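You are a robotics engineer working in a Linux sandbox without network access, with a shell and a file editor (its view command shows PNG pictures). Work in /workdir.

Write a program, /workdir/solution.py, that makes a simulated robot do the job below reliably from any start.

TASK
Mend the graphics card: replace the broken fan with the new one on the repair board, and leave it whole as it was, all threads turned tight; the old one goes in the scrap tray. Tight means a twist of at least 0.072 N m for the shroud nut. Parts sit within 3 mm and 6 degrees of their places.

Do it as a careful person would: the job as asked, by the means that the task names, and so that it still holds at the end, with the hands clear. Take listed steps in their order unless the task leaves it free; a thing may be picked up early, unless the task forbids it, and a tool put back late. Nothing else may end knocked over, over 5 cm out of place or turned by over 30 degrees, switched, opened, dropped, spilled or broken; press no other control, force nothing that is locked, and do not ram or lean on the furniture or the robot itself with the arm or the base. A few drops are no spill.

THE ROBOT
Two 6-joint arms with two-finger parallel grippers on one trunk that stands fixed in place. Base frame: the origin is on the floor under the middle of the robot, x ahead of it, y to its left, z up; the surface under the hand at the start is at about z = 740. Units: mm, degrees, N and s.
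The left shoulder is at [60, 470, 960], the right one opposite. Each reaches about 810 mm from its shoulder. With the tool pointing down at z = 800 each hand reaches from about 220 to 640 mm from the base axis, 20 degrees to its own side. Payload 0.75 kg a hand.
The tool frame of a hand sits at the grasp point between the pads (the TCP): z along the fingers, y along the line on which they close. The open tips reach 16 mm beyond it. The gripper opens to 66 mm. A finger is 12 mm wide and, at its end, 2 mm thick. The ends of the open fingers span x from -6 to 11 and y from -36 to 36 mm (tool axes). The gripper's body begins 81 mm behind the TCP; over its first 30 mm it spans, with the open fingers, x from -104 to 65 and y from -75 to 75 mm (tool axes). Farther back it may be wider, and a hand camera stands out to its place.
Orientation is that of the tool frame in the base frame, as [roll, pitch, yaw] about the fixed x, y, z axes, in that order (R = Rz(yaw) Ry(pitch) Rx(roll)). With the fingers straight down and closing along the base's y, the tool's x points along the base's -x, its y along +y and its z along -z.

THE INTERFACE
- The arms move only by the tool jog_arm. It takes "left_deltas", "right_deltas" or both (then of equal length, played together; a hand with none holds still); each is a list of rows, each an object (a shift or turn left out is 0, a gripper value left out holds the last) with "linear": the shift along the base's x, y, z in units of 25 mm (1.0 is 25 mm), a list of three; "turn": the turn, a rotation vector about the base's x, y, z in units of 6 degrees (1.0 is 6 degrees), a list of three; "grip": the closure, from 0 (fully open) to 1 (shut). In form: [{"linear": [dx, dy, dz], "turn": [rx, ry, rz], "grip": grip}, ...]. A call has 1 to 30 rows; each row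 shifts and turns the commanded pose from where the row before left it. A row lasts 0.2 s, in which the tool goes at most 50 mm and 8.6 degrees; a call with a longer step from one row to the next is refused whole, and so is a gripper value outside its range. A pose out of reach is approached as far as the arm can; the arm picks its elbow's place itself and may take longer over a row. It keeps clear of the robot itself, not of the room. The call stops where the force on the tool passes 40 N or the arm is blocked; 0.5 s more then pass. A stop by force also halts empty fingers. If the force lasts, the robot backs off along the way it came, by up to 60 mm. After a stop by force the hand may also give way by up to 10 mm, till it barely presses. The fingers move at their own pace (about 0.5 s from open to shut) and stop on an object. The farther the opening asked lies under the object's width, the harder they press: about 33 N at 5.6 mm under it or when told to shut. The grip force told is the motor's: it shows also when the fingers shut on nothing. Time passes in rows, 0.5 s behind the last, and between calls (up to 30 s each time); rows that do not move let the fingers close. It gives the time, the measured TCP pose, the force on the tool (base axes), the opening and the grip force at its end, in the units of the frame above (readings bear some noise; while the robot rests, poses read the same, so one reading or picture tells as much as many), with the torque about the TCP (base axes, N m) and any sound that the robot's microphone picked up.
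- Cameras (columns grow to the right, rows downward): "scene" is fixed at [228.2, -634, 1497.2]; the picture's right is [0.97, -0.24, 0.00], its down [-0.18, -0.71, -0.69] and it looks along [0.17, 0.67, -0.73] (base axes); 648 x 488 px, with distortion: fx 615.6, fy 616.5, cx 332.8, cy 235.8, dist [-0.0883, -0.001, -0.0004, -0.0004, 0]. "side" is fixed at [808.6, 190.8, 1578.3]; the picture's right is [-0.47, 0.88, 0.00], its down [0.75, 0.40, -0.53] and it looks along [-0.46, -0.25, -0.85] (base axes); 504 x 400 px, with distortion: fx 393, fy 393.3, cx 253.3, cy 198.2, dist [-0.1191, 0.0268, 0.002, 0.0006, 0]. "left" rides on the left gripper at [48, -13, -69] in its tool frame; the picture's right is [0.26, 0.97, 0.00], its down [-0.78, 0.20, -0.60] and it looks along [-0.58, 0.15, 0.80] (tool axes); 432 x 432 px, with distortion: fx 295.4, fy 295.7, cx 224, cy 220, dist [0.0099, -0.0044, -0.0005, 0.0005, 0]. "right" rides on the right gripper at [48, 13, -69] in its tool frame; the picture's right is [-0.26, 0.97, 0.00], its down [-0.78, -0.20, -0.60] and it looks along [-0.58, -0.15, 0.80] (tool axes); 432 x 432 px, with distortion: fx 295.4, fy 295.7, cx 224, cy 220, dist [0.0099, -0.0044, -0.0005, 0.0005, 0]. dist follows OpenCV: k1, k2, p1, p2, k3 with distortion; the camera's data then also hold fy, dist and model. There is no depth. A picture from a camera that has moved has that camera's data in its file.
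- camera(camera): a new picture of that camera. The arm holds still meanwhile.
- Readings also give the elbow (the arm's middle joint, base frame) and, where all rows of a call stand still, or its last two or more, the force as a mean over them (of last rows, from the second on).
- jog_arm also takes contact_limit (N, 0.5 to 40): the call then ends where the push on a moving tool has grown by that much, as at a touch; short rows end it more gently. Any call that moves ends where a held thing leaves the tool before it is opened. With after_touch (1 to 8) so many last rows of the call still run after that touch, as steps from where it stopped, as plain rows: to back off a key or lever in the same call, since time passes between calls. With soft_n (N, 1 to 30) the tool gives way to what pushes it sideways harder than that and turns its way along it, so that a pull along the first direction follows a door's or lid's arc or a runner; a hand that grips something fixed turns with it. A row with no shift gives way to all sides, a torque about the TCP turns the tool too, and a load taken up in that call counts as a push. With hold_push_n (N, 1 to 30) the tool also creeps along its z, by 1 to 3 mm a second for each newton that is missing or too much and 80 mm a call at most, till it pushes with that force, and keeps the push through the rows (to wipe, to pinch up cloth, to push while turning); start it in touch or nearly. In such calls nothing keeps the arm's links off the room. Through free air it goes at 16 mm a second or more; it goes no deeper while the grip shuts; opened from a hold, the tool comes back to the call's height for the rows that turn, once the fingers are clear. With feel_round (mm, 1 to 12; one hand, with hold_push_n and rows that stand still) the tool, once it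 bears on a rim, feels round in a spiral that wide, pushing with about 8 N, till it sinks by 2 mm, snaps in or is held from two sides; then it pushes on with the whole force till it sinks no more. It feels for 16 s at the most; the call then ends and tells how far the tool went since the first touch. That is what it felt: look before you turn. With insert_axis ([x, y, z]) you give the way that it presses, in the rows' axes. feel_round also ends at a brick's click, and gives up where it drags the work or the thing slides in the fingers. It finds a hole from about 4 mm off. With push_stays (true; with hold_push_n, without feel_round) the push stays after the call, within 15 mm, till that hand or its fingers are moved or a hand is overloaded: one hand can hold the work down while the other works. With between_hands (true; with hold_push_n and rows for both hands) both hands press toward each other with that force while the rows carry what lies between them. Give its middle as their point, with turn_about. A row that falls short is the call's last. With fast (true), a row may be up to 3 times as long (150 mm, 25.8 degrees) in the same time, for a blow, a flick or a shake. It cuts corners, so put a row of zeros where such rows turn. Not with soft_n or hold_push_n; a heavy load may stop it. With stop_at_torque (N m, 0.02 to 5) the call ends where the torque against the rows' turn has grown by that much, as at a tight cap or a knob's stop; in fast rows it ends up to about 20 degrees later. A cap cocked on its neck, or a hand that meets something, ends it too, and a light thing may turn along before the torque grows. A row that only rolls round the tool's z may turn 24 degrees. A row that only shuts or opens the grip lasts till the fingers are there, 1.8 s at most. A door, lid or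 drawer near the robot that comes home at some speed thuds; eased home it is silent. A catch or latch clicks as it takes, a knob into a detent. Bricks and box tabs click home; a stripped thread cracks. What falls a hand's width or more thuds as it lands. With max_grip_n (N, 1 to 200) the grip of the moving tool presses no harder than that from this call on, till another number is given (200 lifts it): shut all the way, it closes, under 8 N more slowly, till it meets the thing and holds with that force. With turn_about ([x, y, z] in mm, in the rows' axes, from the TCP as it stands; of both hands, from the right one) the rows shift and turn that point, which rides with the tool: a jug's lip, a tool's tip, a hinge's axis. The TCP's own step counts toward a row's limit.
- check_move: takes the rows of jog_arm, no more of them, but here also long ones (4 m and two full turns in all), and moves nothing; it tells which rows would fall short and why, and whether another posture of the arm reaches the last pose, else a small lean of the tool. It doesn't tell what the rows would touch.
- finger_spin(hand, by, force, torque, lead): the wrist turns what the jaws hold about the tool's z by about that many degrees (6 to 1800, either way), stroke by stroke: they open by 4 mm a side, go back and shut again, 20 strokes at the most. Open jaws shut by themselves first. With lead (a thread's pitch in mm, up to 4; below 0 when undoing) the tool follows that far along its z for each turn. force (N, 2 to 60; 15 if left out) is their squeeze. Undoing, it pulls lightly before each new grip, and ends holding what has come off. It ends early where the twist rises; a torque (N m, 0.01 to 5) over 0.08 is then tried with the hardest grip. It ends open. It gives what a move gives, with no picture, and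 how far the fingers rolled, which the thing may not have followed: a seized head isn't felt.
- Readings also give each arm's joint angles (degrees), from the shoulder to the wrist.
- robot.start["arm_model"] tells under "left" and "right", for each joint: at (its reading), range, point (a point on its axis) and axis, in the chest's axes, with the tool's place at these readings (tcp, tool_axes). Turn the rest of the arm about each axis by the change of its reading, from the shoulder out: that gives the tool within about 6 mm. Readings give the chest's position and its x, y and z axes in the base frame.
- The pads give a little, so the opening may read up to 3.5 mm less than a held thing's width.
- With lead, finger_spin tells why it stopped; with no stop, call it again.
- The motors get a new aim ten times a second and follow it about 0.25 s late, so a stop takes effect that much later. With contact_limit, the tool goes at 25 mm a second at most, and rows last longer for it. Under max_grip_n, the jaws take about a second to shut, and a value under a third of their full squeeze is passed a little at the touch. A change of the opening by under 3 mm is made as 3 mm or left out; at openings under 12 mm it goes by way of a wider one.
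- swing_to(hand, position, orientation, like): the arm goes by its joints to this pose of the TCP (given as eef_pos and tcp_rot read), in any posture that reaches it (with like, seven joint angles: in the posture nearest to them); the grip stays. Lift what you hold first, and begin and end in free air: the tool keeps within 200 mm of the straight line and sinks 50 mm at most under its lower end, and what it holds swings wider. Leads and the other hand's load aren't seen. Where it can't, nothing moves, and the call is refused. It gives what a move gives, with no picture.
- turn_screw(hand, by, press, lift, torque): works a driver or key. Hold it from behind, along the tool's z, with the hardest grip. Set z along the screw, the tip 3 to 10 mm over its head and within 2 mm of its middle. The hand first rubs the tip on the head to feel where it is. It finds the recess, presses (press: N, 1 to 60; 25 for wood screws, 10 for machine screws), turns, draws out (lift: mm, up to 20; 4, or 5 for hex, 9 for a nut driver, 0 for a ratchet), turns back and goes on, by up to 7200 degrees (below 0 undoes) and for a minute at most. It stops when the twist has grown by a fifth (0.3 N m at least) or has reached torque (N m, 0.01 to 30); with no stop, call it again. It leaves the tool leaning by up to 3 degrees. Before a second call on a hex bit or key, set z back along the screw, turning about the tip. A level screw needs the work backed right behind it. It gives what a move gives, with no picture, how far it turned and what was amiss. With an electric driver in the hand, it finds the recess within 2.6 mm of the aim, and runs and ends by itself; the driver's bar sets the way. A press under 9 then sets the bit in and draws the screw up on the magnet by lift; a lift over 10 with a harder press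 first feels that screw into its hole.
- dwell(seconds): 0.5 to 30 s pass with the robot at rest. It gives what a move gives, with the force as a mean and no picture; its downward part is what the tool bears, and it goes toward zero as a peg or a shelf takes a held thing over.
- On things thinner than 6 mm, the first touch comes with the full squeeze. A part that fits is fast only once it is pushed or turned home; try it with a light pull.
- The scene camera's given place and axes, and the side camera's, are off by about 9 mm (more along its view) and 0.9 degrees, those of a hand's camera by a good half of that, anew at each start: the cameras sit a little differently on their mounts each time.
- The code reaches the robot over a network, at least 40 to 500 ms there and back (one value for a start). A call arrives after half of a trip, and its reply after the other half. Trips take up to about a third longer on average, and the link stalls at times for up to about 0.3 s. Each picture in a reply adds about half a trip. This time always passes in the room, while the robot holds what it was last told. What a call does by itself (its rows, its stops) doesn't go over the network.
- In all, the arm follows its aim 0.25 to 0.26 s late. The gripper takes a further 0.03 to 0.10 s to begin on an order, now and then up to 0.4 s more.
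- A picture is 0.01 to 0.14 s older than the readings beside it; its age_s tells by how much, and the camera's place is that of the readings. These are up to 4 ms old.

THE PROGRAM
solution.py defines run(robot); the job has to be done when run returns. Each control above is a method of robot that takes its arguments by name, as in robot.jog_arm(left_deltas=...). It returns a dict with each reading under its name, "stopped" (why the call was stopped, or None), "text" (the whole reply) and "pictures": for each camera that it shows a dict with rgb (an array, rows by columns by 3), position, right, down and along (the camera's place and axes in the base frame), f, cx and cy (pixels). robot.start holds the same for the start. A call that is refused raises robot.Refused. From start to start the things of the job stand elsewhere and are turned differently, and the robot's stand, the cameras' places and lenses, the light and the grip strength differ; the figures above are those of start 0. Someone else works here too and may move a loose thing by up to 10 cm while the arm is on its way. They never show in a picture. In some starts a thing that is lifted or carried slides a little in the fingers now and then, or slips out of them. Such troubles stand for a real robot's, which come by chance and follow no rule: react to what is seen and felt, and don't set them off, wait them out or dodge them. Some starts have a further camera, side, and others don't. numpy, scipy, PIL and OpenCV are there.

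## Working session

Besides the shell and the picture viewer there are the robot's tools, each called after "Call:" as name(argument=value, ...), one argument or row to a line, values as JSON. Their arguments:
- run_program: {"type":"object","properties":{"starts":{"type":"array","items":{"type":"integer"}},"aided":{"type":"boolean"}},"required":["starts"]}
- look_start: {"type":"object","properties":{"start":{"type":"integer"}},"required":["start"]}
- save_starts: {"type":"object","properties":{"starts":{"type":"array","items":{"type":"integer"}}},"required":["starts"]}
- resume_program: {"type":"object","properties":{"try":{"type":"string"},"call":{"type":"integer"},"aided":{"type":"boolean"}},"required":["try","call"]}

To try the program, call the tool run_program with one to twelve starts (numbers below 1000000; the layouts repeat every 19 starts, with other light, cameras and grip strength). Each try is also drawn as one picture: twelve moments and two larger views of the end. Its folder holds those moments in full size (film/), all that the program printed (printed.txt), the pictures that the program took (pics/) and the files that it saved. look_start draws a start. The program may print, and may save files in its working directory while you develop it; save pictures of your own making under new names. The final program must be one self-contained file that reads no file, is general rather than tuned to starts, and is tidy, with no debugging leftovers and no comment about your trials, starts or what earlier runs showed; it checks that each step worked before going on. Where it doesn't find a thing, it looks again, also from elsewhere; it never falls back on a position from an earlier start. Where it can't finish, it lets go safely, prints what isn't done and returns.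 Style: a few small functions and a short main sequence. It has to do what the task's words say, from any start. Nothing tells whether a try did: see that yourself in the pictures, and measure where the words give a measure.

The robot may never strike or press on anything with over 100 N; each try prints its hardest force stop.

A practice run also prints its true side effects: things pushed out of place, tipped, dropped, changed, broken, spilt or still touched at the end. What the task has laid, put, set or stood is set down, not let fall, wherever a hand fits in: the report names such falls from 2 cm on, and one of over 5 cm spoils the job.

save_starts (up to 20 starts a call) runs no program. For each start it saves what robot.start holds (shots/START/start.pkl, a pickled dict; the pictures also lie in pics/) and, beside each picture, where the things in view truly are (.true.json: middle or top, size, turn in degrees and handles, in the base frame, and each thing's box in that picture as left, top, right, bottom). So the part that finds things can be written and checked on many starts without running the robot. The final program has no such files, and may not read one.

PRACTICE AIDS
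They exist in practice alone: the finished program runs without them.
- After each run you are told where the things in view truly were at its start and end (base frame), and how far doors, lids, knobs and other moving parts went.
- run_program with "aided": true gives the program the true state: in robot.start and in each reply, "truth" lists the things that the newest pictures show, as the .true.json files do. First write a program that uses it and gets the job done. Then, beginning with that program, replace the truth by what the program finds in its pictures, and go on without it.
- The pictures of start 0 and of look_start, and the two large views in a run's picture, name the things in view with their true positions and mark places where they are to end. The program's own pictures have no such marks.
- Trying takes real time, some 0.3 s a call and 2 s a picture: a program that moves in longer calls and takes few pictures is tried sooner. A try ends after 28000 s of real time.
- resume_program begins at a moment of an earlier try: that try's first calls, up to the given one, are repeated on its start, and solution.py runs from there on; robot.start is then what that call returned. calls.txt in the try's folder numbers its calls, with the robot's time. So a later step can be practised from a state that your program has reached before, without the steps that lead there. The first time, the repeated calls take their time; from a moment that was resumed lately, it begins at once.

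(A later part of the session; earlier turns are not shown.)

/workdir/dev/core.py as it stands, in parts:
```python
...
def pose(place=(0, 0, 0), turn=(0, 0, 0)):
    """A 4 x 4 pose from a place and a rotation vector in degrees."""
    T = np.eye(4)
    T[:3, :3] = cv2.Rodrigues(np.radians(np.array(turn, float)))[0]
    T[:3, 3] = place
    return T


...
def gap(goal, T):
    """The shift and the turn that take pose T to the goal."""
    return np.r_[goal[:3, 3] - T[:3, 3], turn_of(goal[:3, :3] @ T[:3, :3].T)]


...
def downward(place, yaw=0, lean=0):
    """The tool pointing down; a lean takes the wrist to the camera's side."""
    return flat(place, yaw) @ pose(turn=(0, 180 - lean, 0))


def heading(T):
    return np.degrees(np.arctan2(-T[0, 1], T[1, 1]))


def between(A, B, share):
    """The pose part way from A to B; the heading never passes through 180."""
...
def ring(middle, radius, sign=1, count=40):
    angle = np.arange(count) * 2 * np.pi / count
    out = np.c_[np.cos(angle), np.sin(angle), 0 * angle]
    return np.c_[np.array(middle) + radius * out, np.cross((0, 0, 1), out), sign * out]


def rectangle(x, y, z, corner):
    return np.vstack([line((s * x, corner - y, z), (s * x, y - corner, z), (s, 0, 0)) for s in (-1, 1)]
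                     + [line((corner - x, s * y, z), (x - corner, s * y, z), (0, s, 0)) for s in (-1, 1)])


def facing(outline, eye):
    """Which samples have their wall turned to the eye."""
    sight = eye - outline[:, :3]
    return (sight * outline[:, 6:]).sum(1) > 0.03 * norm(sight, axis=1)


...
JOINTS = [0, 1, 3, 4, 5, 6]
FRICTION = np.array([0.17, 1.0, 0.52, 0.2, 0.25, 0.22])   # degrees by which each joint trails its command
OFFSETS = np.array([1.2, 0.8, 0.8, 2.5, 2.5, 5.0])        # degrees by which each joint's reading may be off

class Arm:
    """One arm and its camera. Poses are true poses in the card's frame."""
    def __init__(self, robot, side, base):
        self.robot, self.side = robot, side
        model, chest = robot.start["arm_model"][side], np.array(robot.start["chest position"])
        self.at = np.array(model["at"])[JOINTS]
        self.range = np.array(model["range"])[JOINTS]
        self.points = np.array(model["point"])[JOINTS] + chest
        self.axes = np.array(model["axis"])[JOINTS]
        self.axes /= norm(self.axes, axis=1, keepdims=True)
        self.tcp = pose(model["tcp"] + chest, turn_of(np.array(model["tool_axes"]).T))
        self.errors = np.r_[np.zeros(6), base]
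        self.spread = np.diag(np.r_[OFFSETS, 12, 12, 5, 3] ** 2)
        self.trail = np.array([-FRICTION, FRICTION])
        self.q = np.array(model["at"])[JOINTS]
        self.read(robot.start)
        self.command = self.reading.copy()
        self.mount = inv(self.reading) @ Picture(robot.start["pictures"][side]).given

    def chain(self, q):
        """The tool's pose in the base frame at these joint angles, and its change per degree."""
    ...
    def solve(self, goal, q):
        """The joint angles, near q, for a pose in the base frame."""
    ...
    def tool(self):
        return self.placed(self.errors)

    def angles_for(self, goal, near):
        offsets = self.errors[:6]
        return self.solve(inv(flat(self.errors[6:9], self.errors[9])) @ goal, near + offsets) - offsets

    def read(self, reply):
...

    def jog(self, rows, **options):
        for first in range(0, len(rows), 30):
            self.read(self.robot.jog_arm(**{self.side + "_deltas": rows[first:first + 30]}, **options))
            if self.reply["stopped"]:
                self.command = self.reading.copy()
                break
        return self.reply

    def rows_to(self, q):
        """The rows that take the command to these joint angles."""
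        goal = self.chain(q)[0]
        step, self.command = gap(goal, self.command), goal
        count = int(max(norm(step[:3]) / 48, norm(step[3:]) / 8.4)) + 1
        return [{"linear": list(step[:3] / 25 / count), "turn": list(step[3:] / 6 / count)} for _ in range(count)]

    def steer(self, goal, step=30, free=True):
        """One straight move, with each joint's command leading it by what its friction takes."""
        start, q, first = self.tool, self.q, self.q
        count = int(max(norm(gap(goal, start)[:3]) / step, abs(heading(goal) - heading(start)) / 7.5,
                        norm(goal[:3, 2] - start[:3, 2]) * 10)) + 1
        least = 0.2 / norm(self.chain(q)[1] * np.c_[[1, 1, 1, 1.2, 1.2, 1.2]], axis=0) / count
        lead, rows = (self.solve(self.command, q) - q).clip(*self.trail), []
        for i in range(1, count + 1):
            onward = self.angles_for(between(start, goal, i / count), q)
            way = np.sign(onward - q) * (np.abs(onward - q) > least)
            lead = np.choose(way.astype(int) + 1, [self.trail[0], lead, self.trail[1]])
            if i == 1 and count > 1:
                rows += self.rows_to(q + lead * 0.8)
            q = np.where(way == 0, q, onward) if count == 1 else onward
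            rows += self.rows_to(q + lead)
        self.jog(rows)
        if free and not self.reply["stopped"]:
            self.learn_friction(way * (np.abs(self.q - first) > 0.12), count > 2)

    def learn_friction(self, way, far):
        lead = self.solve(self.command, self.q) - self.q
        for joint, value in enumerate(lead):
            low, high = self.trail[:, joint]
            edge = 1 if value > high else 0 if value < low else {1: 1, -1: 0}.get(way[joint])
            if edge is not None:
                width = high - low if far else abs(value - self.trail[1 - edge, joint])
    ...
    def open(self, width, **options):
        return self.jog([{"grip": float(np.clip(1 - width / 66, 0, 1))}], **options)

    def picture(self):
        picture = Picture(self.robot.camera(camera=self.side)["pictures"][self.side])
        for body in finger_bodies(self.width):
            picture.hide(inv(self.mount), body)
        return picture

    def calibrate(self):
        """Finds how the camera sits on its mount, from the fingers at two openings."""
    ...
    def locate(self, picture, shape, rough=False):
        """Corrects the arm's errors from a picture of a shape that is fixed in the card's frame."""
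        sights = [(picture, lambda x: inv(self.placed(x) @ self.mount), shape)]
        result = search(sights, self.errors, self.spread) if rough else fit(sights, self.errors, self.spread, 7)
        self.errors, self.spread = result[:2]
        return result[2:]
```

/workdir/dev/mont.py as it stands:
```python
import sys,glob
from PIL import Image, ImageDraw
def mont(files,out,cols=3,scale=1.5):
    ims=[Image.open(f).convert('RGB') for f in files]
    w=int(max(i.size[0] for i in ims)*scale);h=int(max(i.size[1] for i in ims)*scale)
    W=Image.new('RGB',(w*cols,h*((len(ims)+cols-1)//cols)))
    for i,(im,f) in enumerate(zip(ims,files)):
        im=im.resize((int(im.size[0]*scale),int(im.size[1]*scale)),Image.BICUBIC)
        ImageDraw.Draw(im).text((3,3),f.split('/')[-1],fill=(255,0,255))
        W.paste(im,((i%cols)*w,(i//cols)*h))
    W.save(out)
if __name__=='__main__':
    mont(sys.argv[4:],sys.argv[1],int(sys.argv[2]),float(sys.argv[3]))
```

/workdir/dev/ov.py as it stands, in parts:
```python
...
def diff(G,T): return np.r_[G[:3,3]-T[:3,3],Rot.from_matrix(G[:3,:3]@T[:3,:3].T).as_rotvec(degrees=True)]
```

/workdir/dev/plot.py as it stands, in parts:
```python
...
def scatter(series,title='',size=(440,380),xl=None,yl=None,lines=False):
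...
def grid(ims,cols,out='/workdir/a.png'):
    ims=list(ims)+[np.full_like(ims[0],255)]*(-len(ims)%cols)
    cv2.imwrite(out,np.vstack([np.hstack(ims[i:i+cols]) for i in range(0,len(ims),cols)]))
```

Call:
run_program(
  starts=[9],
  aided=true,
)

```text
start 9: the program ran to its end; ended at 123 s after 121 calls; force stops 0; side effects: none; picture: runs/009_start9/film.png
truly, at the start (base frame, mm): fan shroud middle [343.0, 22.0, 783.0], turned -90.0 degrees; fan middle [365.0, 238.0, 754.0], turned -73.0 degrees; fan middle [343.0, -9.0, 780.0], turned -90.0 degrees; shroud nut middle [343.0, 91.0, 799.0], turned -90.0 degrees; shroud nut middle [343.0, -47.0, 799.0], turned -90.0 degrees; broken fan middle [343.0, 53.0, 780.0], turned -90.0 degrees; scrap tray top [403.0, -213.0, 752.0], turned -90.0 degrees; scrap tray middle [403.0, -213.0, 760.0], turned -90.0 degrees; graphics card middle [339.0, 23.0, 777.0], turned -90.0 degrees; repair board middle [363.0, 22.0, 752.0], turned -90.0 degrees; graphics card leaflet middle [687.0, 28.0, 873.0], turned -81.0 degrees
truly, at the end (base frame, mm): fan shroud middle [343.0, 22.0, 783.0], turned -90.0 degrees; fan middle [365.0, 238.0, 754.0], turned -73.0 degrees; fan middle [343.0, -9.0, 780.0], turned -90.0 degrees; shroud nut middle [343.0, 91.0, 799.0], turned -90.0 degrees; shroud nut middle [343.0, -47.0, 799.0], turned -90.0 degrees; broken fan middle [343.0, 53.0, 780.0], turned -90.0 degrees; scrap tray top [403.0, -213.0, 752.0], turned -90.0 degrees; graphics card middle [339.0, 23.0, 777.0], turned -90.0 degrees; repair board middle [363.0, 22.0, 752.0], turned -90.0 degrees; scrap tray middle [403.0, -213.0, 760.0], turned -90.0 degrees; graphics card leaflet middle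 [687.0, 28.0, 873.0], turned -81.0 degrees
time: 63.5
left_eef_pos: [340.1, 85.8, 859.4]
left_tcp_rot: [-179.0, -0.5, 89.4]
left_ft_force: [-0.2, 0.5, -5.3]
left_wrist_torque: [-0.06, -0.15, -0.02]
left_width: 66.1
left_grasp_force: 0.1
left_joint angles: [53.7, 31.3, 0.0, 83.6, 0.5, 66.1, -37.2]
left_elbow: [182.1, 303.1, 1185.2]
right_eef_pos: [375.9, -179.7, 1008.3]
right_tcp_rot: [-179.2, -0.8, -179.7]
right_ft_force: [0.2, -1.3, -0.8]
right_wrist_torque: [0.11, -0.03, 0.03]
right_width: 66.1
right_grasp_force: 0.0
right_joint angles: [42.6, 14.8, 0.0, 80.3, 0.0, 86.0, 42.2]
right_elbow: [158.8, -379.0, 1234.9]
chest position: [-0.0, -0.1, 960.0]
chest axes: [[1.0, 0.0, 0.0], [0.0, 1.0, 0.0], [0.0, 0.0, 1.0]]
time: 64.5
left_eef_pos: [335.0, 90.8, 859.9]
left_tcp_rot: [-178.2, -1.4, 89.3]
left_ft_force: [7.3, -8.3, -3.3]
left_wrist_torque: [-0.26, -0.08, 0.01]
left_width: 66.1
left_grasp_force: 0.0
left_joint angles: [53.8, 30.8, 0.0, 84.4, 0.6, 67.0, -37.2]
left_elbow: [180.9, 304.9, 1187.1]
right_eef_pos: [375.9, -179.7, 1008.3]
right_tcp_rot: [-179.2, -0.8, -179.7]
right_ft_force: [-0.5, -0.1, 0.3]
right_wrist_torque: [0.12, -0.05, 0.01]
right_width: 66.1
right_grasp_force: 0.0
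right_joint angles: [42.6, 14.8, 0.0, 80.3, 0.0, 86.0, 42.2]
right_elbow: [158.8, -379.0, 1234.9]
chest position: [-0.0, -0.1, 960.0]
chest axes: [[1.0, 0.0, 0.0], [0.0, 1.0, 0.0], [0.0, 0.0, 1.0]]
real 71.7477126121521 cpu 0.5239876199999999
```

```bash
cd /workdir && python3 - <<'E'
import sys; sys.path.insert(0,'/workdir/dev')
from plot import *
import pickle
o=pickle.load(open('/workdir/runs/009_start9/fr.pkl','rb'))
n,qc,b,a,qb,qa=[np.array([x[i] for x in o]) for i in range(6)]
a=(a+qa)/2;b=(b+qb)/2
print(np.diff([x[8] for x in o])[55:70])
grid([scatter([((qc-b)[n==k,j],(qc-a)[n==k,j]) for k in (2,0)],'joint %d: blue linear, red swing'%j) for j in range(6)],3)
E
```

```text
[1.  1.  0.9 1.1 1.  1.  1.1 1.  1.  1.  1.1 1.  1.  1.  1. ]
```

View /workdir/a.png

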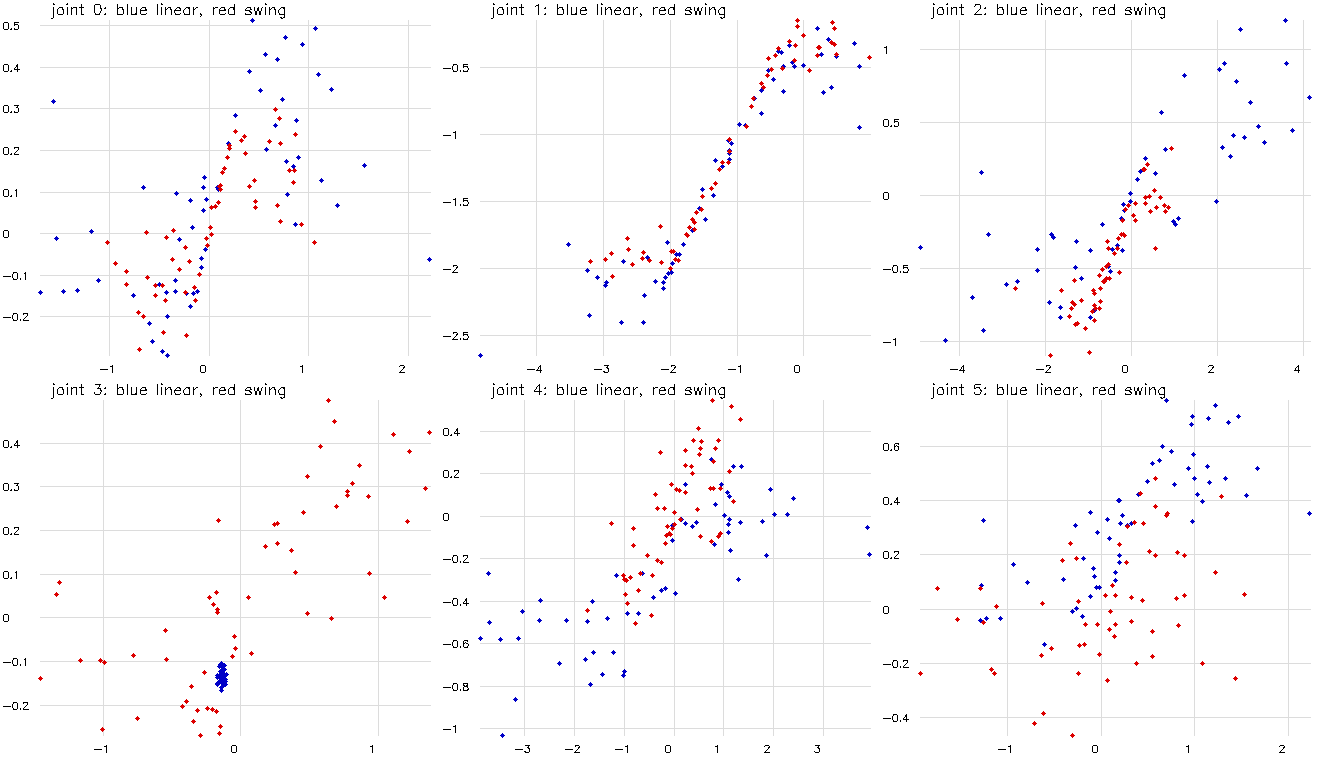

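```bash
cd /workdir && cat > dev/t9.py <<'E'
import sys; sys.path.insert(0,'/workdir/dev')
from plot import *
import pickle
exec(open('/workdir/dev/core.py').read())
np.set_printoptions(precision=2, suppress=True, linewidth=220)
o=pickle.load(open('/workdir/runs/009_start9/fr.pkl','rb'))
LOG,STATE=pickle.load(open('/workdir/runs/009_start9/log.pkl','rb'))
class Rb: start=LOG[0][2]
A=Arm(Rb,'left',np.zeros(4))
n,qc,b,a,qb,qa=[np.array([x[i] for x in o]) for i in range(6)]
a=(a+qa)/2;b=(b+qb)/2;lead=qc-a;dq=a-b
W=np.array([np.r_[x[6],x[7]] for x in o]);tau=[]
for q,w in zip(a,W):
    T,J=A.chain(q); r=-T[:3,2]*199.7
    Jw=np.degrees(J[:3])+np.cross(J[3:].T,r).T
    tau.append(np.r_[(Jw.T@w[:3])[:3]/1000,(J[3:].T@w[3:])[3:]])
tau=np.array(tau)
ims=[]
for k in (2,0):
  m=n==k
  for j in range(6):
    g=[dq[:,j]>0.1,dq[:,j]<-0.1,np.abs(dq[:,j])<=0.1]
    ims.append(scatter([(lead[m&x,j],tau[m&x,j]) for x in g],('linear' if k else 'swing')+' joint %d torque vs lead'%j,size=(420,300)))
grid(ims,3)
E
python3 dev/t9.py
```

```text
(no output)
```

View /workdir/a.png

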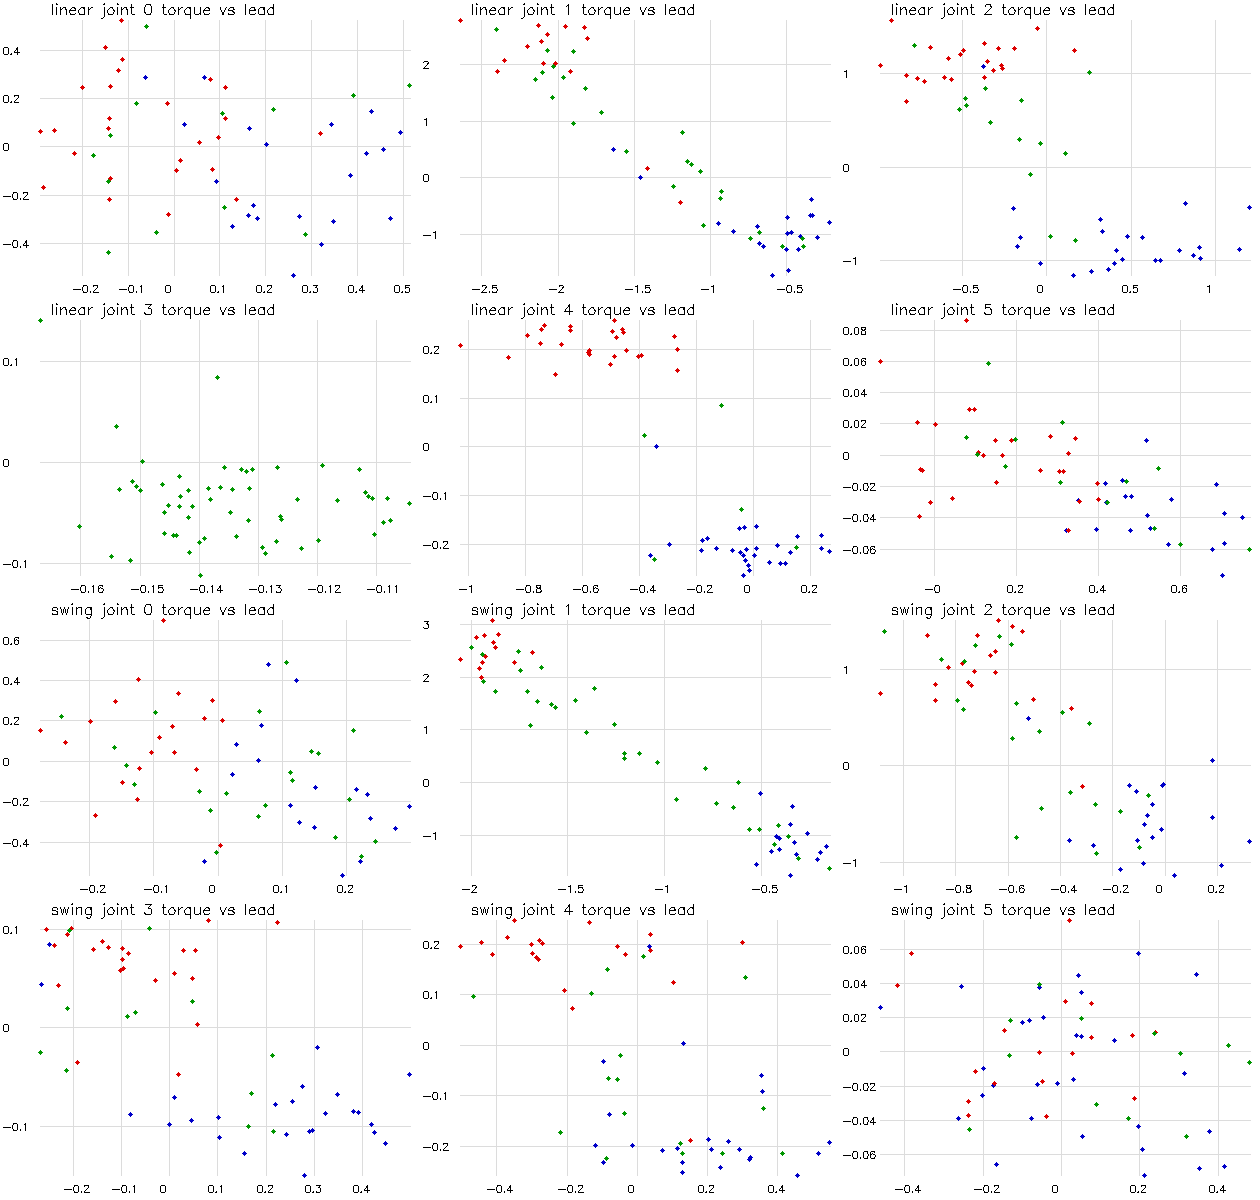

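```bash
cd /workdir && cat >> dev/t9.py <<'E'
ims=[]
for k in (2,0):
    m=n==k; dev=np.zeros((m.sum(),6))
    for j,(tf,d) in enumerate(((0,.13),(1.75,.78),(1.0,.37),(.09,.14),(.21,.15),(0,.08))):
        t=tau[m,j]/tf if tf else np.clip(-dq[m,j]/0.15,-1,1)
        dev[:,j]=-(lead[m,j]+d*t)
    dev-=dev.mean(0)
    D=dev@J.T; print(k,'joint sd',dev.std(0),'cart sd',D.std(0))
    Ts=[A.chain(q)[0] for q in qc[m]]
    P=np.array([np.r_[T[:3,3],Rotation.from_matrix(T[:3,:3]).as_euler('xyz',degrees=True)%[360,1e9,360]] for T in Ts]); P[:,4]=(P[:,4]+180)%1e9-180
    P[:,4]=[Rotation.from_matrix(T[:3,:3]).as_euler('xyz',degrees=True)[1] for T in Ts]
    Dt=np.c_[D[:,:3],D[:,4],-D[:,3],D[:,5]]
    S=np.r_[P[:1]*0,np.diff(P,axis=0)]
    for nm,V in (('abs',P),('step',S)):
      for v in range(6 if k==0 else 3):
        per=1/np.arange(0.1,1.5,0.001) if v<3 else 1/np.arange(0.5,8,0.005)
        s=np.abs(np.exp(2j*np.pi*V[:,v][None]/per[:,None])@Dt[:,v])/np.sqrt((Dt[:,v]**2).sum())
        print(nm,v,'%.1f@%.2f'%(s.max(),per[s.argmax()]),end=' | ')
      print()
    ims+=[scatter([(S[:,v],Dt[:,v])],'%s dev vs step %d'%('linear' if k else 'swing',v),size=(520,330)) for v in range(6 if k==0 else 3)]
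grid(ims,3)
E
python3 dev/t9.py
```

```text
2 joint sd [0.17 0.25 0.36 0.06 0.21 0.19] cart sd [1.21 1.55 1.62 0.21 0.18 0.08]
abs 0 2.5@0.94 | abs 1 2.5@0.85 | abs 2 2.4@2.28 | 
step 0 2.0@1.22 | step 1 1.6@0.68 | step 2 2.0@1.86 | 
0 joint sd [0.1  0.16 0.21 0.16 0.2  0.21] cart sd [0.98 0.96 1.68 0.26 0.24 0.18]
abs 0 2.2@1.72 | abs 1 2.0@10.00 | abs 2 1.9@3.37 | abs 3 1.9@0.14 | abs 4 1.7@0.20 | abs 5 1.9@0.38 | 
step 0 2.2@2.54 | step 1 2.3@0.72 | step 2 2.3@1.39 | step 3 2.4@1.92 | step 4 1.7@0.20 | step 5 1.9@0.44 | 
```

View /workdir/a.png

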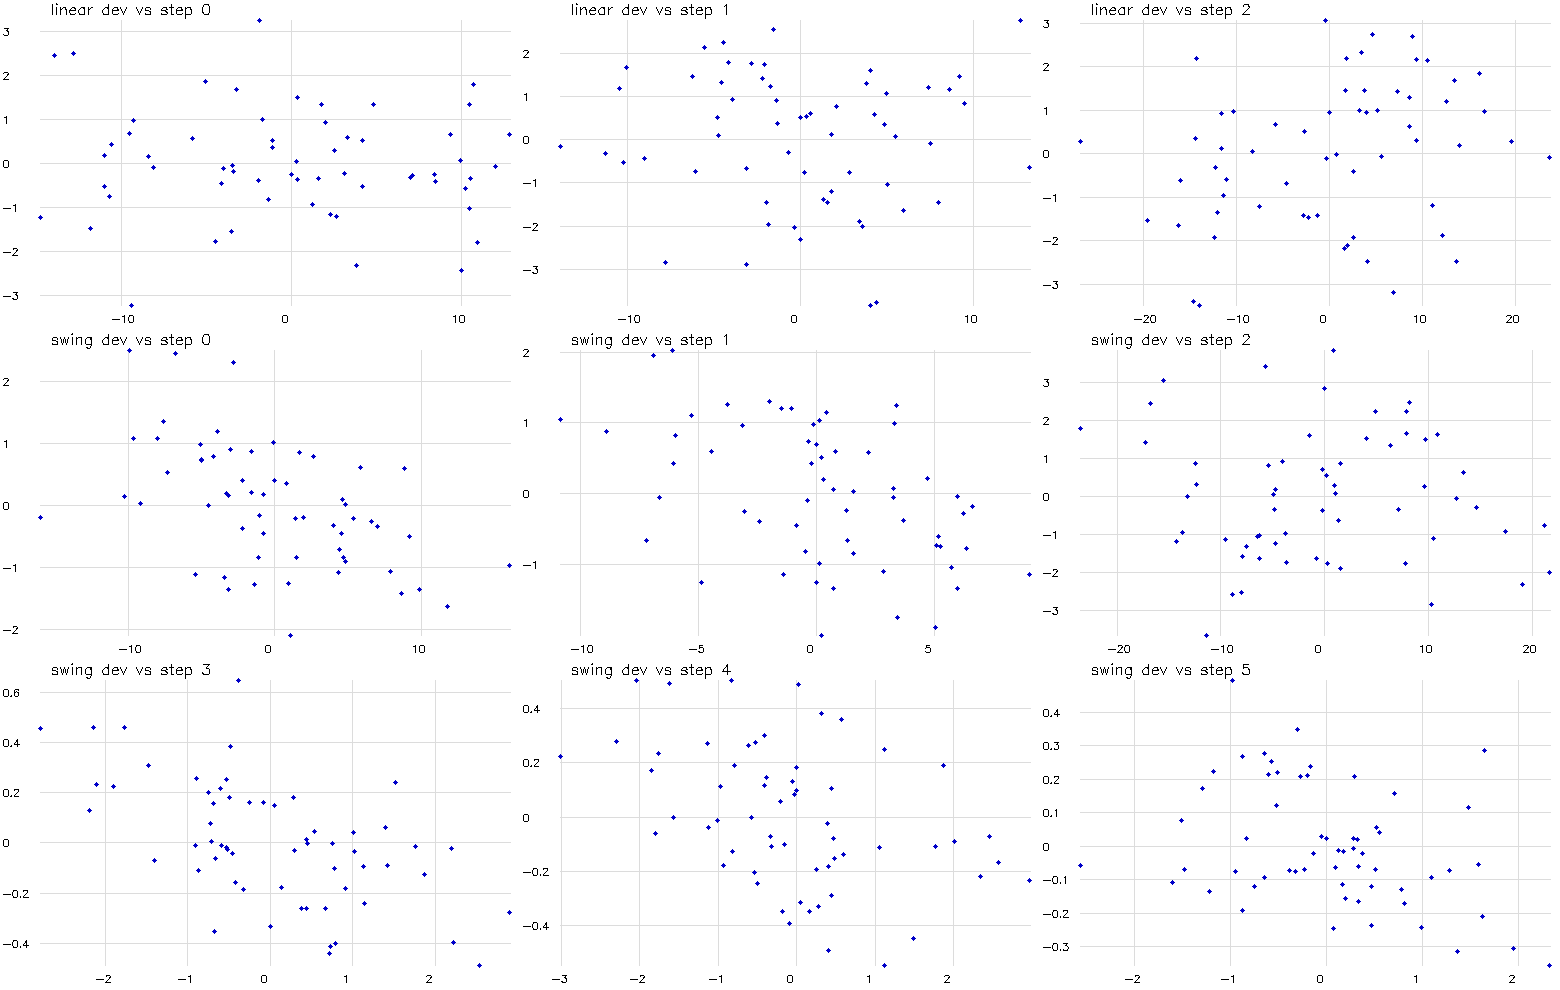

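```bash
cd /workdir && cat > dev/exp2.py <<'E'

def run(robot):
    C=np.array([343,22,748.])
    A=Arm(robot,'left',np.r_[-C,0])
    A.command=downward(A.reading[:3,3]+(0,0,6))
    A.steer(downward((0,69,130),-90))
    t=np.array([0.8,0.6,0])
    for nm,d,n in (('tan',t*10,1),('tan',t*10,10),('tan',t*11.3,1),('tan',t*12.6,1),('z',np.array([0,0,-28.]),1),('z',np.array([0,0,-28.]),10)):
        out=[]
        for i in range(10):
            r=A.jog([{'linear':list(d*(-1)**i/25/n)}]*n); out.append(r['left_eef_pos'])
        out=np.array(out); print(nm,norm(d),n); print(' ',out[0::2].tolist()); print(' ',out[1::2].tolist())
    out=[]
    for i in range(24):
        r=A.jog([{'linear':list(t*0.5/25)}]); out.append(np.array(r['left_eef_pos'])@t)
    print(np.diff(out))
E
cat dev/core.py dev/exp2.py dev/dbg.py > solution.py
```

```text
(no output)
```

Call:
run_program(
  starts=[9],
  aided=true,
)

```text
start 9: the program ran to its end; ended at 122 s after 85 calls; force stops 0; side effects: none; picture: runs/010_start9/film.png
truly, at the start (base frame, mm): fan shroud middle [343.0, 22.0, 783.0], turned -90.0 degrees; fan middle [365.0, 238.0, 754.0], turned -73.0 degrees; fan middle [343.0, -9.0, 780.0], turned -90.0 degrees; shroud nut middle [343.0, 91.0, 799.0], turned -90.0 degrees; shroud nut middle [343.0, -47.0, 799.0], turned -90.0 degrees; broken fan middle [343.0, 53.0, 780.0], turned -90.0 degrees; scrap tray top [403.0, -213.0, 752.0], turned -90.0 degrees; scrap tray middle [403.0, -213.0, 760.0], turned -90.0 degrees; graphics card middle [339.0, 23.0, 777.0], turned -90.0 degrees; repair board middle [363.0, 22.0, 752.0], turned -90.0 degrees; graphics card leaflet middle [687.0, 28.0, 873.0], turned -81.0 degrees
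truly, at the end (base frame, mm): fan shroud middle [343.0, 22.0, 783.0], turned -90.0 degrees; fan middle [365.0, 238.0, 754.0], turned -73.0 degrees; fan middle [343.0, -9.0, 780.0], turned -90.0 degrees; shroud nut middle [343.0, 91.0, 799.0], turned -90.0 degrees; shroud nut middle [343.0, -47.0, 799.0], turned -90.0 degrees; broken fan middle [343.0, 53.0, 780.0], turned -90.0 degrees; scrap tray top [403.0, -213.0, 752.0], turned -90.0 degrees; graphics card middle [339.0, 23.0, 777.0], turned -90.0 degrees; repair board middle [363.0, 22.0, 752.0], turned -90.0 degrees; scrap tray middle [403.0, -213.0, 760.0], turned -90.0 degrees; graphics card leaflet middle [687.0, 28.0, 873.0], turned -81.0 degrees
tan 10.0 1
  [[347.4, 95.3, 866.6], [349.0, 96.9, 865.9], [349.3, 97.0, 865.6], [348.3, 95.8, 865.5], [348.1, 95.1, 865.3]]
  [[342.1, 91.3, 865.9], [343.1, 91.9, 865.8], [342.9, 91.4, 865.8], [342.2, 91.0, 865.5], [342.5, 90.6, 865.7]]
tan 10.0 10
  [[347.2, 94.4, 865.5], [348.3, 95.6, 865.6], [348.3, 95.4, 865.5], [347.5, 94.7, 865.7], [348.4, 95.6, 865.5]]
  [[343.5, 91.8, 865.5], [342.3, 90.9, 865.6], [342.5, 91.0, 865.8], [343.4, 91.6, 865.6], [343.2, 91.7, 865.1]]
tan 11.3 1
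  [[348.1, 95.6, 865.2], [348.1, 95.6, 865.3], [349.1, 95.3, 865.3], [349.4, 94.9, 865.5], [349.8, 95.2, 865.7]]
  [[340.9, 89.8, 865.1], [340.8, 89.2, 865.3], [341.8, 89.4, 865.2], [342.1, 89.3, 865.5], [342.4, 89.6, 865.6]]
tan 12.6 1
  [[351.3, 96.5, 865.8], [351.7, 96.7, 865.6], [351.1, 96.5, 865.7], [351.0, 96.3, 865.6], [350.1, 96.9, 864.3]]
  [[341.9, 89.3, 865.6], [342.3, 89.4, 865.6], [342.7, 89.7, 865.7], [341.3, 90.0, 864.4], [341.3, 90.1, 864.1]]
z 28.0 1
  [[341.9, 89.3, 842.1], [342.3, 89.0, 843.0], [342.1, 89.5, 840.5], [342.2, 90.5, 840.4], [342.7, 91.4, 843.5]]
  [[339.3, 92.7, 854.7], [339.3, 93.0, 851.8], [338.4, 94.5, 851.0], [339.9, 95.0, 852.9], [340.4, 94.0, 853.0]]
z 28.0 10
  [[342.9, 89.4, 842.4], [342.3, 88.8, 842.2], [342.8, 88.4, 841.9], [342.1, 89.5, 842.7], [342.6, 88.6, 842.3]]
  [[339.7, 92.4, 852.6], [340.1, 92.2, 853.1], [339.0, 93.4, 853.1], [339.0, 93.2, 853.4], [339.4, 92.8, 853.5]]
[-0.16  0.6   0.34  0.2   0.    0.76  0.64  0.44  0.98  0.    1.48  0.    1.32  0.    0.    0.8   0.    1.04  0.4   0.14  0.    1.52  0.22]
real 69.70578074455261 cpu 0.31960443000000005
```

```bash
cd /workdir && python3 - <<'E'
s=open('dev/core.py').read()
a=s.index('    def jog(self, rows'); b=s.index('    def picture(self):')
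s=s[:a]+'''    def jog(self, rows, **options):
        for first in range(0, len(rows), 30):
            self.read(self.robot.jog_arm(**{self.side + "_deltas": rows[first:first + 30]}, **options))
            if self.reply["stopped"]:
                self.command = self.reading.copy()
                break
        return self.reply

    def swing(self, goal):
        """A move by the joints, after which the commanded pose is known exactly."""
        self.command = self.chain(self.angles_for(goal, self.q) + self.sag)[0]
        turn = Rotation.from_matrix(self.command[:3, :3]).as_euler("xyz", degrees=True)
        self.read(self.robot.swing_to(hand=self.side, position=list(self.command[:3, 3]), orientation=list(turn)))

    def rows_to(self, q, longest=48):
        """The rows that take the command to these joint angles."""
        goal = self.chain(q)[0]
        step, self.command = gap(goal, self.command), goal
        count = int(max(norm(step[:3]) / longest, norm(step[3:]) / 8.4)) + 1
        return [{"linear": list(step[:3] / 25 / count), "turn": list(step[3:] / 6 / count)} for _ in range(count)]

    def steer(self, goal, step=30, free=True):
        """One straight move, with each joint's command leading it by what its friction takes."""
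        start, q, rows = self.tool, self.q, []
        count = int(max(norm(gap(goal, start)[:3]) / step, abs(heading(goal) - heading(start)) / 7.5,
                        norm(goal[:3, 2] - start[:3, 2]) * 10)) + 1
        for i in range(1, count + 1):
            onward = self.angles_for(between(start, goal, i / count), q)
            way = np.clip((onward - q) * count / SMALLEST, -1, 1)
            if i == 1:
                rows += self.rows_to(q + self.sag + 0.7 * way * self.friction)
            q = onward
            rows += self.rows_to(q + self.sag + way * self.friction)
        self.jog(rows)
        if free and not self.reply["stopped"]:
            short = (q - self.q).clip(-1, 1) * (np.abs(way) == 1)
            self.sag += short * (0.7 if count > 3 else 0.35)
            self.friction = (self.friction + 0.12 * short * way).clip(0.6 * FRICTION, 1.6 * FRICTION)

    def go(self, goal, within=0.7, step=30):
        for _ in range(8):
            self.steer(goal, step)
            miss = gap(goal, self.tool)
            if max(norm(miss[:2]), abs(miss[2]) / 2, norm(miss[3:])) < within or self.reply["stopped"]:
                break
        return miss

    def lean_on(self, force):
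        """Rows that leave the joints where they are, pressing down with this force (pulling, below 0)."""
        torque = np.degrees(self.chain(self.q)[1][2]) / 1000 * -force
        return self.rows_to(self.q + self.sag + torque / STIFFNESS, 3)

    def roll(self, angle, step=23.5, **options):
        """Rolls round the tool's axis; above 0 is clockwise as seen from the wrist."""
        count, before = int(abs(angle) / step) + 1, self.q[5]
        rows = [{"turn": list(self.command[:3, 2] * angle / 6 / count)}] * count
        self.command = self.command @ pose(turn=(0, 0, angle))
        self.jog(rows, **options)
        return abs(self.q[5] - before)

    def open(self, width, **options):
        return self.jog([{"grip": float(np.clip(1 - width / 66, 0, 1))}], **options)

'''+s[b:]
s=s.replace('''FRICTION = np.array([0.17, 1.0, 0.52, 0.2, 0.25, 0.22])   # degrees by which each joint trails its command
''','''FRICTION = np.array([0.13, 0.8, 0.37, 0.14, 0.16, 0.1])   # degrees by which each joint trails its command
SMALLEST = np.array([0.04, 0.08, 0.07, 0.1, 0.1, 0.15])   # degrees below which a joint is left alone
STIFFNESS = np.array([1.0, 2.3, 2.7, 0.6, 1.3, 0.2])      # N m per degree
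''')
s=s.replace('''        self.trail = np.array([-FRICTION, FRICTION])
''','''        self.friction, self.sag = FRICTION, np.array([0, -1.1, -0.4, 0, 0, 0])
''')
open('dev/core.py','w').write(s)
E
cat > dev/exp1.py <<'E'

def shroud_shape(eye):
    o=np.vstack([rectangle(29.05,78.1,41,4)]+[ring((0,s*31,41),22.85,-1) for s in (-1,1)])
    return [("red",o[~facing(o,eye)])]
def tr(r,name):
    return [(t['centre'],t['yaw'],t['tilt']) for t in r.get('truth',[]) if t['name']==name]
def st(A,tag,name='shroud nut'):
    print(tag,'#',A.robot.n,'tool',A.tool[:3,3],'q7 %.1f'%A.q[5],'w',A.width,A.reply[A.side+'_grasp_force'],'F',A.reply[A.side+'_ft_force'],A.reply[A.side+'_wrist_torque'][2],'lead',A.solve(A.command,A.q)-A.q-A.sag,tr(A.reply,name))
def run(robot):
    C=np.array([t['centre'] for t in robot.start['truth'] if t['name']=='fan shroud'][0]);C[2]=748
    L,R=[Arm(robot,s,np.r_[-C,0]) for s in ('left','right')]
    R.swing(downward((-30,-250,200)))
    for A,sg in ((L,1),):
        A.swing(downward((-30,sg*150,150))); m=A.mount; print('calib',A.calibrate(),gap(A.mount,m))
        A.go(downward((0,sg*40,150)),5); A.locate(A.picture(),shroud_shape,True)
        A.go(downward((0,sg*69,110),-90*sg),2); A.locate(A.picture(),shroud_shape)
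        A.open(28)
        A.go(downward((0,sg*69,85),-90*sg),1); A.locate(A.picture(),shroud_shape)
        A.go(downward((0,sg*69,85),-90*sg))
        A.go(downward((0,sg*69,63),-90*sg),step=4); A.locate(A.picture(),shroud_shape)
        print(A.sag,A.friction)
        A.jog(A.lean_on(0)); st(A,'centre')
        A.roll(95); st(A,'back')
        for k in range(8):
            A.open(0,max_grip_n=20); st(A,'grip')
            if not 11<A.width<18: return
            A.jog(A.lean_on(-3.5)); st(A,'lean')
            A.roll(-270); st(A,'turned')
            A.picture()
            A.jog(A.lean_on(-5.5)); st(A,'pull')
            if A.tool[2,3]>74: return
            A.jog(A.lean_on(0)); A.open(28); st(A,'open')
            A.roll(270); st(A,'back')
E
cat dev/core.py dev/exp1.py dev/dbg.py > solution.py
```

```text
(no output)
```

Call:
run_program(
  starts=[9],
  aided=true,
)

```text
start 9: the program ran to its end; ended at 91 s after 62 calls; force stops 0; side effects: gpu nut0 is still touched; picture: runs/011_start9/film.png
truly, at the start (base frame, mm): fan shroud middle [343.0, 22.0, 783.0], turned -90.0 degrees; fan middle [365.0, 238.0, 754.0], turned -73.0 degrees; fan middle [343.0, -9.0, 780.0], turned -90.0 degrees; shroud nut middle [343.0, 91.0, 799.0], turned -90.0 degrees; shroud nut middle [343.0, -47.0, 799.0], turned -90.0 degrees; broken fan middle [343.0, 53.0, 780.0], turned -90.0 degrees; scrap tray top [403.0, -213.0, 752.0], turned -90.0 degrees; scrap tray middle [403.0, -213.0, 760.0], turned -90.0 degrees; graphics card middle [339.0, 23.0, 777.0], turned -90.0 degrees; repair board middle [363.0, 22.0, 752.0], turned -90.0 degrees; graphics card leaflet middle [687.0, 28.0, 873.0], turned -81.0 degrees
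truly, at the end (base frame, mm): fan shroud middle [344.0, 21.0, 784.0], turned -90.0 degrees; fan middle [365.0, 238.0, 754.0], turned -73.0 degrees; fan middle [344.0, -10.0, 781.0], turned -90.0 degrees; shroud nut middle [344.0, 90.0, 804.0], turned -111.0 degrees; shroud nut middle [344.0, -48.0, 799.0], turned -90.0 degrees; broken fan middle [343.0, 52.0, 782.0], turned -90.0 degrees; scrap tray top [403.0, -213.0, 752.0], turned -90.0 degrees; graphics card middle [340.0, 22.0, 779.0], turned -90.0 degrees; repair board middle [363.0, 22.0, 752.0], turned -90.0 degrees; scrap tray middle [403.0, -213.0, 760.0], turned -90.0 degrees; graphics card leaflet middle [687.0, 28.0, 873.0], turned -81.0 degrees
 1.7, -6.6] 0.02 lead [-0.03 -1.13 -0.33 -0.07 -0.24 -0.32] [([343.0, 90.0, 802.0], 88.0, 1), ([343.0, -48.0, 799.0], -90.0, 1)]
open # 48 tool [-0.09 66.14 69.77] q7 139.8 w 27.7 0.2 F [-2.5, 4.2, -2.6] 0.02 lead [-0.06 -0.05  0.21  0.06 -0.38 -0.27] [([343.0, 91.0, 800.0], 88.0, 0), ([343.0, -47.0, 799.0], -90.0, 0)]
back # 49 tool [-0.05 65.26 69.66] q7 -129.9 w 27.7 0.0 F [1.2, -2.1, -0.5] -0.02 lead [-0.07 -0.02  0.13 -0.07 -0.05 -0.47] [([343.0, 91.0, 800.0], 88.0, 0), ([343.0, -47.0, 799.0], -90.0, 0)]
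grip # 50 tool [ 2.19 67.76 69.65] q7 -130.5 w 14.8 19.6 F [1.1, -1.2, -0.4] -0.04 lead [ 0.25 -0.02  0.12  0.15 -0.25  0.13] [([343.0, 91.0, 800.0], 80.0, 0), ([343.0, -47.0, 799.0], -90.0, 0)]
lean # 51 tool [ 2.28 67.86 69.85] q7 -130.5 w 14.8 19.4 F [-2.3, 4.1, -5.3] 0.0 lead [ 0.02 -0.7  -0.34 -0.05 -0.03  0.02] [([343.0, 90.0, 800.0], 80.0, 0), ([343.0, -48.0, 799.0], -90.0, 0)]
turned # 52 tool [ 0.4  66.34 70.67] q7 139.1 w 14.4 19.4 F [1.4, -3.6, -3.0] 0.02 lead [-0.27 -0.71 -0.14 -0.07 -0.35  0.31] [([343.0, 90.0, 801.0], -16.0, 0), ([343.0, -48.0, 799.0], -90.0, 0)]
pull # 54 tool [ 0.38 66.24 71.37] q7 139.6 w 14.4 18.9 F [-0.6, 0.0, -7.1] 0.02 lead [-0.04 -1.14 -0.38  0.   -0.26 -0.47] [([343.0, 90.0, 802.0], -15.0, 0), ([343.0, -48.0, 799.0], -90.0, 0)]
open # 56 tool [ 1.1  65.25 72.15] q7 139.6 w 27.7 0.1 F [-2.7, 4.1, -1.6] 0.01 lead [-0.   -0.04  0.25  0.01 -0.07 -0.  ] [([343.0, 90.0, 801.0], -15.0, 0), ([343.0, -48.0, 799.0], -90.0, 0)]
back # 57 tool [ 0.59 65.42 72.28] q7 -130.0 w 27.7 0.1 F [-1.6, 2.4, -0.4] 0.05 lead [ 0.02 -0.04  0.28 -0.17 -0.25 -0.33] [([343.0, 90.0, 801.0], -15.0, 0), ([343.0, -48.0, 799.0], -90.0, 0)]
grip # 58 tool [ 2.33 67.63 72.27] q7 -130.2 w 14.4 17.6 F [-1.5, 2.4, 0.3] 0.05 lead [ 0.27 -0.04  0.28  0.05 -0.46 -0.1 ] [([343.0, 90.0, 801.0], -20.0, 0), ([343.0, -48.0, 799.0], -90.0, 0)]
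lean # 59 tool [ 2.32 67.52 73.56] q7 -130.2 w 14.4 17.1 F [0.7, -0.5, -3.4] 0.03 lead [-0.03 -0.66 -0.18  0.02 -0.31 -0.06] [([344.0, 90.0, 802.0], -20.0, 0), ([344.0, -48.0, 799.0], -90.0, 0)]
turned # 60 tool [ 0.53 65.9  74.58] q7 139.6 w 14.4 17.2 F [-4.3, 4.1, -4.7] 0.01 lead [-0.29 -0.63 -0.   -0.08 -0.57  0.11] [([344.0, 90.0, 803.0], -112.0, 1), ([344.0, -48.0, 799.0], -90.0, 1)]
pull # 62 tool [ 0.63 65.71 75.37] q7 140.0 w 14.4 17.4 F [-1.3, 1.9, -7.2] 0.0 lead [-0.06 -1.12 -0.4   0.08 -0.18 -0.43] [([344.0, 90.0, 804.0], -111.0, 1), ([344.0, -48.0, 799.0], -90.0, 1)]
real 114.16189503669739 cpu 1.314325339
```

```bash
cd /workdir && head -32 runs/011_start9/printed.txt | sed 's/, (\[34[34].0, -4.*//' | cut -c1-210; P=runs/011_start9/pics; ls $P/*left.png; python3 dev/mont.py a.png 3 1.3 $(ls $P/*left.png | tail -6)
```

```text
calib 0.9790794979079498 [ 3.67  2.81 -2.5  -0.13  0.4   0.25]
  go left [  0.  40. 150.] calls 1 miss [ 2.6 -1.9  1.2  0.1  0.1  0.1] # 7
  locate left # 8 (106, 0.9464285714285714) jump [ 2.6   4.09  2.05 -0.35  2.63  1.27] err [  -0.62   -0.08   -0.03    2.46    1.32   -0.12 -335.46  -20.19 -746.94    0.07]
  go left [  0.  69. 110.] calls 1 miss [-0.6   0.15 -0.37 -0.18 -0.4  -0.17] # 9
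  locate left # 10 (168, 0.9655172413793104) jump [-0.86  0.82 -0.41 -0.03 -0.04 -0.04] err [  -0.72   -0.03    0.16    2.44    1.05   -0.77 -336.11  -23.09 -746.11    0.59]
  go left [ 0. 69. 85.] calls 4 miss [-0.27  0.37 -0.13  0.01  0.11  0.12] # 15
  locate left # 16 (103, 0.9363636363636364) jump [-0.53  0.04 -0.38  0.07 -0.03 -0.03] err [  -0.66    0.03    0.18    2.37    1.01   -0.61 -336.44  -22.44 -745.85    0.5 ]
  go left [ 0. 69. 85.] calls 8 miss [ 0.73 -2.42  1.49 -0.36 -0.27  0.16] # 24
  go left [ 0. 69. 63.] calls 6 miss [ 0.39  0.26 -0.    0.09  0.09 -0.06] # 30
  locate left # 31 (95, 0.9134615384615384) jump [ 0.38 -0.2   0.3   0.03 -0.02 -0.01] err [  -0.69   -0.02    0.15    2.33    1.11   -0.61 -336.42  -22.79 -746.15    0.49]
[ 0.08 -1.19 -0.47 -0.03  0.04  0.11] [0.2  0.81 0.36 0.15 0.25 0.16]
centre # 32 tool [ 0.09 68.56 63.29] q7 -35.6 w 28.1 0.0 F [-1.2, 1.2, -1.3] 0.04 lead [-0.02  0.02 -0.04  0.1   0.08 -0.18] [([343.0, 91.0, 799.0], -90.0, 0)
back # 33 tool [ 0.51 67.56 64.08] q7 -130.3 w 28.1 0.1 F [0.5, -1.9, -0.4] 0.0 lead [-0.03 -0.01  0.21  0.03 -0.05 -0.45] [([343.0, 91.0, 799.0], -90.0, 0)
grip # 34 tool [ 1.29 68.29 63.97] q7 -130.5 w 14.8 20.4 F [1.5, -1.2, 0.6] -0.01 lead [ 0.01 -0.05  0.24  0.27 -0.13 -0.24] [([343.0, 91.0, 799.0], -90.0, 0)
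lean # 35 tool [ 1.08 68.35 64.29] q7 -130.7 w 14.8 19.4 F [-1.1, 1.1, -5.9] 0.02 lead [ 0.05 -0.74 -0.24 -0.23 -0.22  0.16] [([343.0, 91.0, 799.0], -90.0, 0)
turned # 36 tool [ 0.19 67.48 64.77] q7 139.3 w 14.8 19.9 F [2.7, -3.8, -5.0] -0.07 lead [-0.22 -0.72 -0.16  0.11 -0.33  0.13] [([343.0, 91.0, 800.0], 180.0, 0)
pull # 38 tool [ 0.48 66.98 66.06] q7 139.4 w 14.8 19.3 F [-1.0, 1.3, -7.6] 0.04 lead [-0.03 -1.15 -0.22  0.01 -0.4  -0.16] [([343.0, 90.0, 801.0], -180.0, 0)
open # 40 tool [ 0.48 66.98 65.96] q7 139.5 w 27.7 0.0 F [1.2, -0.7, -1.7] 0.03 lead [-0.   -0.01  0.    0.    0.01 -0.1 ] [([343.0, 91.0, 800.0], -180.0, 0)
back # 41 tool [ 1.6  65.91 67.13] q7 -130.0 w 27.7 0.1 F [3.2, -4.5, -1.4] -0.03 lead [ 0.02  0.01  0.23  0.03  0.03 -0.52] [([343.0, 91.0, 800.0], -180.0, 0)
grip # 42 tool [ 2.03 68.09 67.05] q7 -130.4 w 14.8 19.4 F [2.8, -3.6, 1.4] 0.02 lead [ 0.18  0.01  0.21  0.15 -0.37 -0.13] [([343.0, 91.0, 800.0], 178.0, 0)
lean # 43 tool [ 2.02 68.17 67.46] q7 -130.6 w 14.8 19.8 F [-2.5, 4.1, -4.6] 0.02 lead [ 0.04 -0.71 -0.28 -0.14 -0.14  0.2 ] [([343.0, 90.0, 800.0], 178.0, 0)
turned # 44 tool [ 0.14 66.66 68.27] q7 139.3 w 14.8 19.3 F [-1.6, 2.8, -5.0] 0.0 lead [-0.28 -0.68 -0.15 -0.07 -0.37  0.29] [([343.0, 90.0, 801.0], 87.0, 0)
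pull # 46 tool [ 0.24 66.15 69.26] q7 139.6 w 14.8 19.1 F [-1.5, 1.7, -6.6] 0.02 lead [-0.03 -1.13 -0.33 -0.07 -0.24 -0.32] [([343.0, 90.0, 802.0], 88.0, 1)
open # 48 tool [-0.09 66.14 69.77] q7 139.8 w 27.7 0.2 F [-2.5, 4.2, -2.6] 0.02 lead [-0.06 -0.05  0.21  0.06 -0.38 -0.27] [([343.0, 91.0, 800.0], 88.0, 0)
back # 49 tool [-0.05 65.26 69.66] q7 -129.9 w 27.7 0.0 F [1.2, -2.1, -0.5] -0.02 lead [-0.07 -0.02  0.13 -0.07 -0.05 -0.47] [([343.0, 91.0, 800.0], 88.0, 0)
grip # 50 tool [ 2.19 67.76 69.65] q7 -130.5 w 14.8 19.6 F [1.1, -1.2, -0.4] -0.04 lead [ 0.25 -0.02  0.12  0.15 -0.25  0.13] [([343.0, 91.0, 800.0], 80.0, 0)
lean # 51 tool [ 2.28 67.86 69.85] q7 -130.5 w 14.8 19.4 F [-2.3, 4.1, -5.3] 0.0 lead [ 0.02 -0.7  -0.34 -0.05 -0.03  0.02] [([343.0, 90.0, 800.0], 80.0, 0)
turned # 52 tool [ 0.4  66.34 70.67] q7 139.1 w 14.4 19.4 F [1.4, -3.6, -3.0] 0.02 lead [-0.27 -0.71 -0.14 -0.07 -0.35  0.31] [([343.0, 90.0, 801.0], -16.0, 0)
pull # 54 tool [ 0.38 66.24 71.37] q7 139.6 w 14.4 18.9 F [-0.6, 0.0, -7.1] 0.02 lead [-0.04 -1.14 -0.38  0.   -0.26 -0.47] [([343.0, 90.0, 802.0], -15.0, 0)
open # 56 tool [ 1.1  65.25 72.15] q7 139.6 w 27.7 0.1 F [-2.7, 4.1, -1.6] 0.01 lead [-0.   -0.04  0.25  0.01 -0.07 -0.  ] [([343.0, 90.0, 801.0], -15.0, 0)
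back # 57 tool [ 0.59 65.42 72.28] q7 -130.0 w 27.7 0.1 F [-1.6, 2.4, -0.4] 0.05 lead [ 0.02 -0.04  0.28 -0.17 -0.25 -0.33] [([343.0, 90.0, 801.0], -15.0, 0)
grip # 58 tool [ 2.33 67.63 72.27] q7 -130.2 w 14.4 17.6 F [-1.5, 2.4, 0.3] 0.05 lead [ 0.27 -0.04  0.28  0.05 -0.46 -0.1 ] [([343.0, 90.0, 801.0], -20.0, 0)
runs/011_start9/pics/000_left.png
runs/011_start9/pics/004_left.png
runs/011_start9/pics/007_left.png
runs/011_start9/pics/009_left.png
runs/011_start9/pics/012_left.png
runs/011_start9/pics/019_left.png
runs/011_start9/pics/037_left.png
runs/011_start9/pics/045_left.png
runs/011_start9/pics/055_left.png
runs/011_start9/pics/065_left.png
runs/011_start9/pics/075_left.png
```

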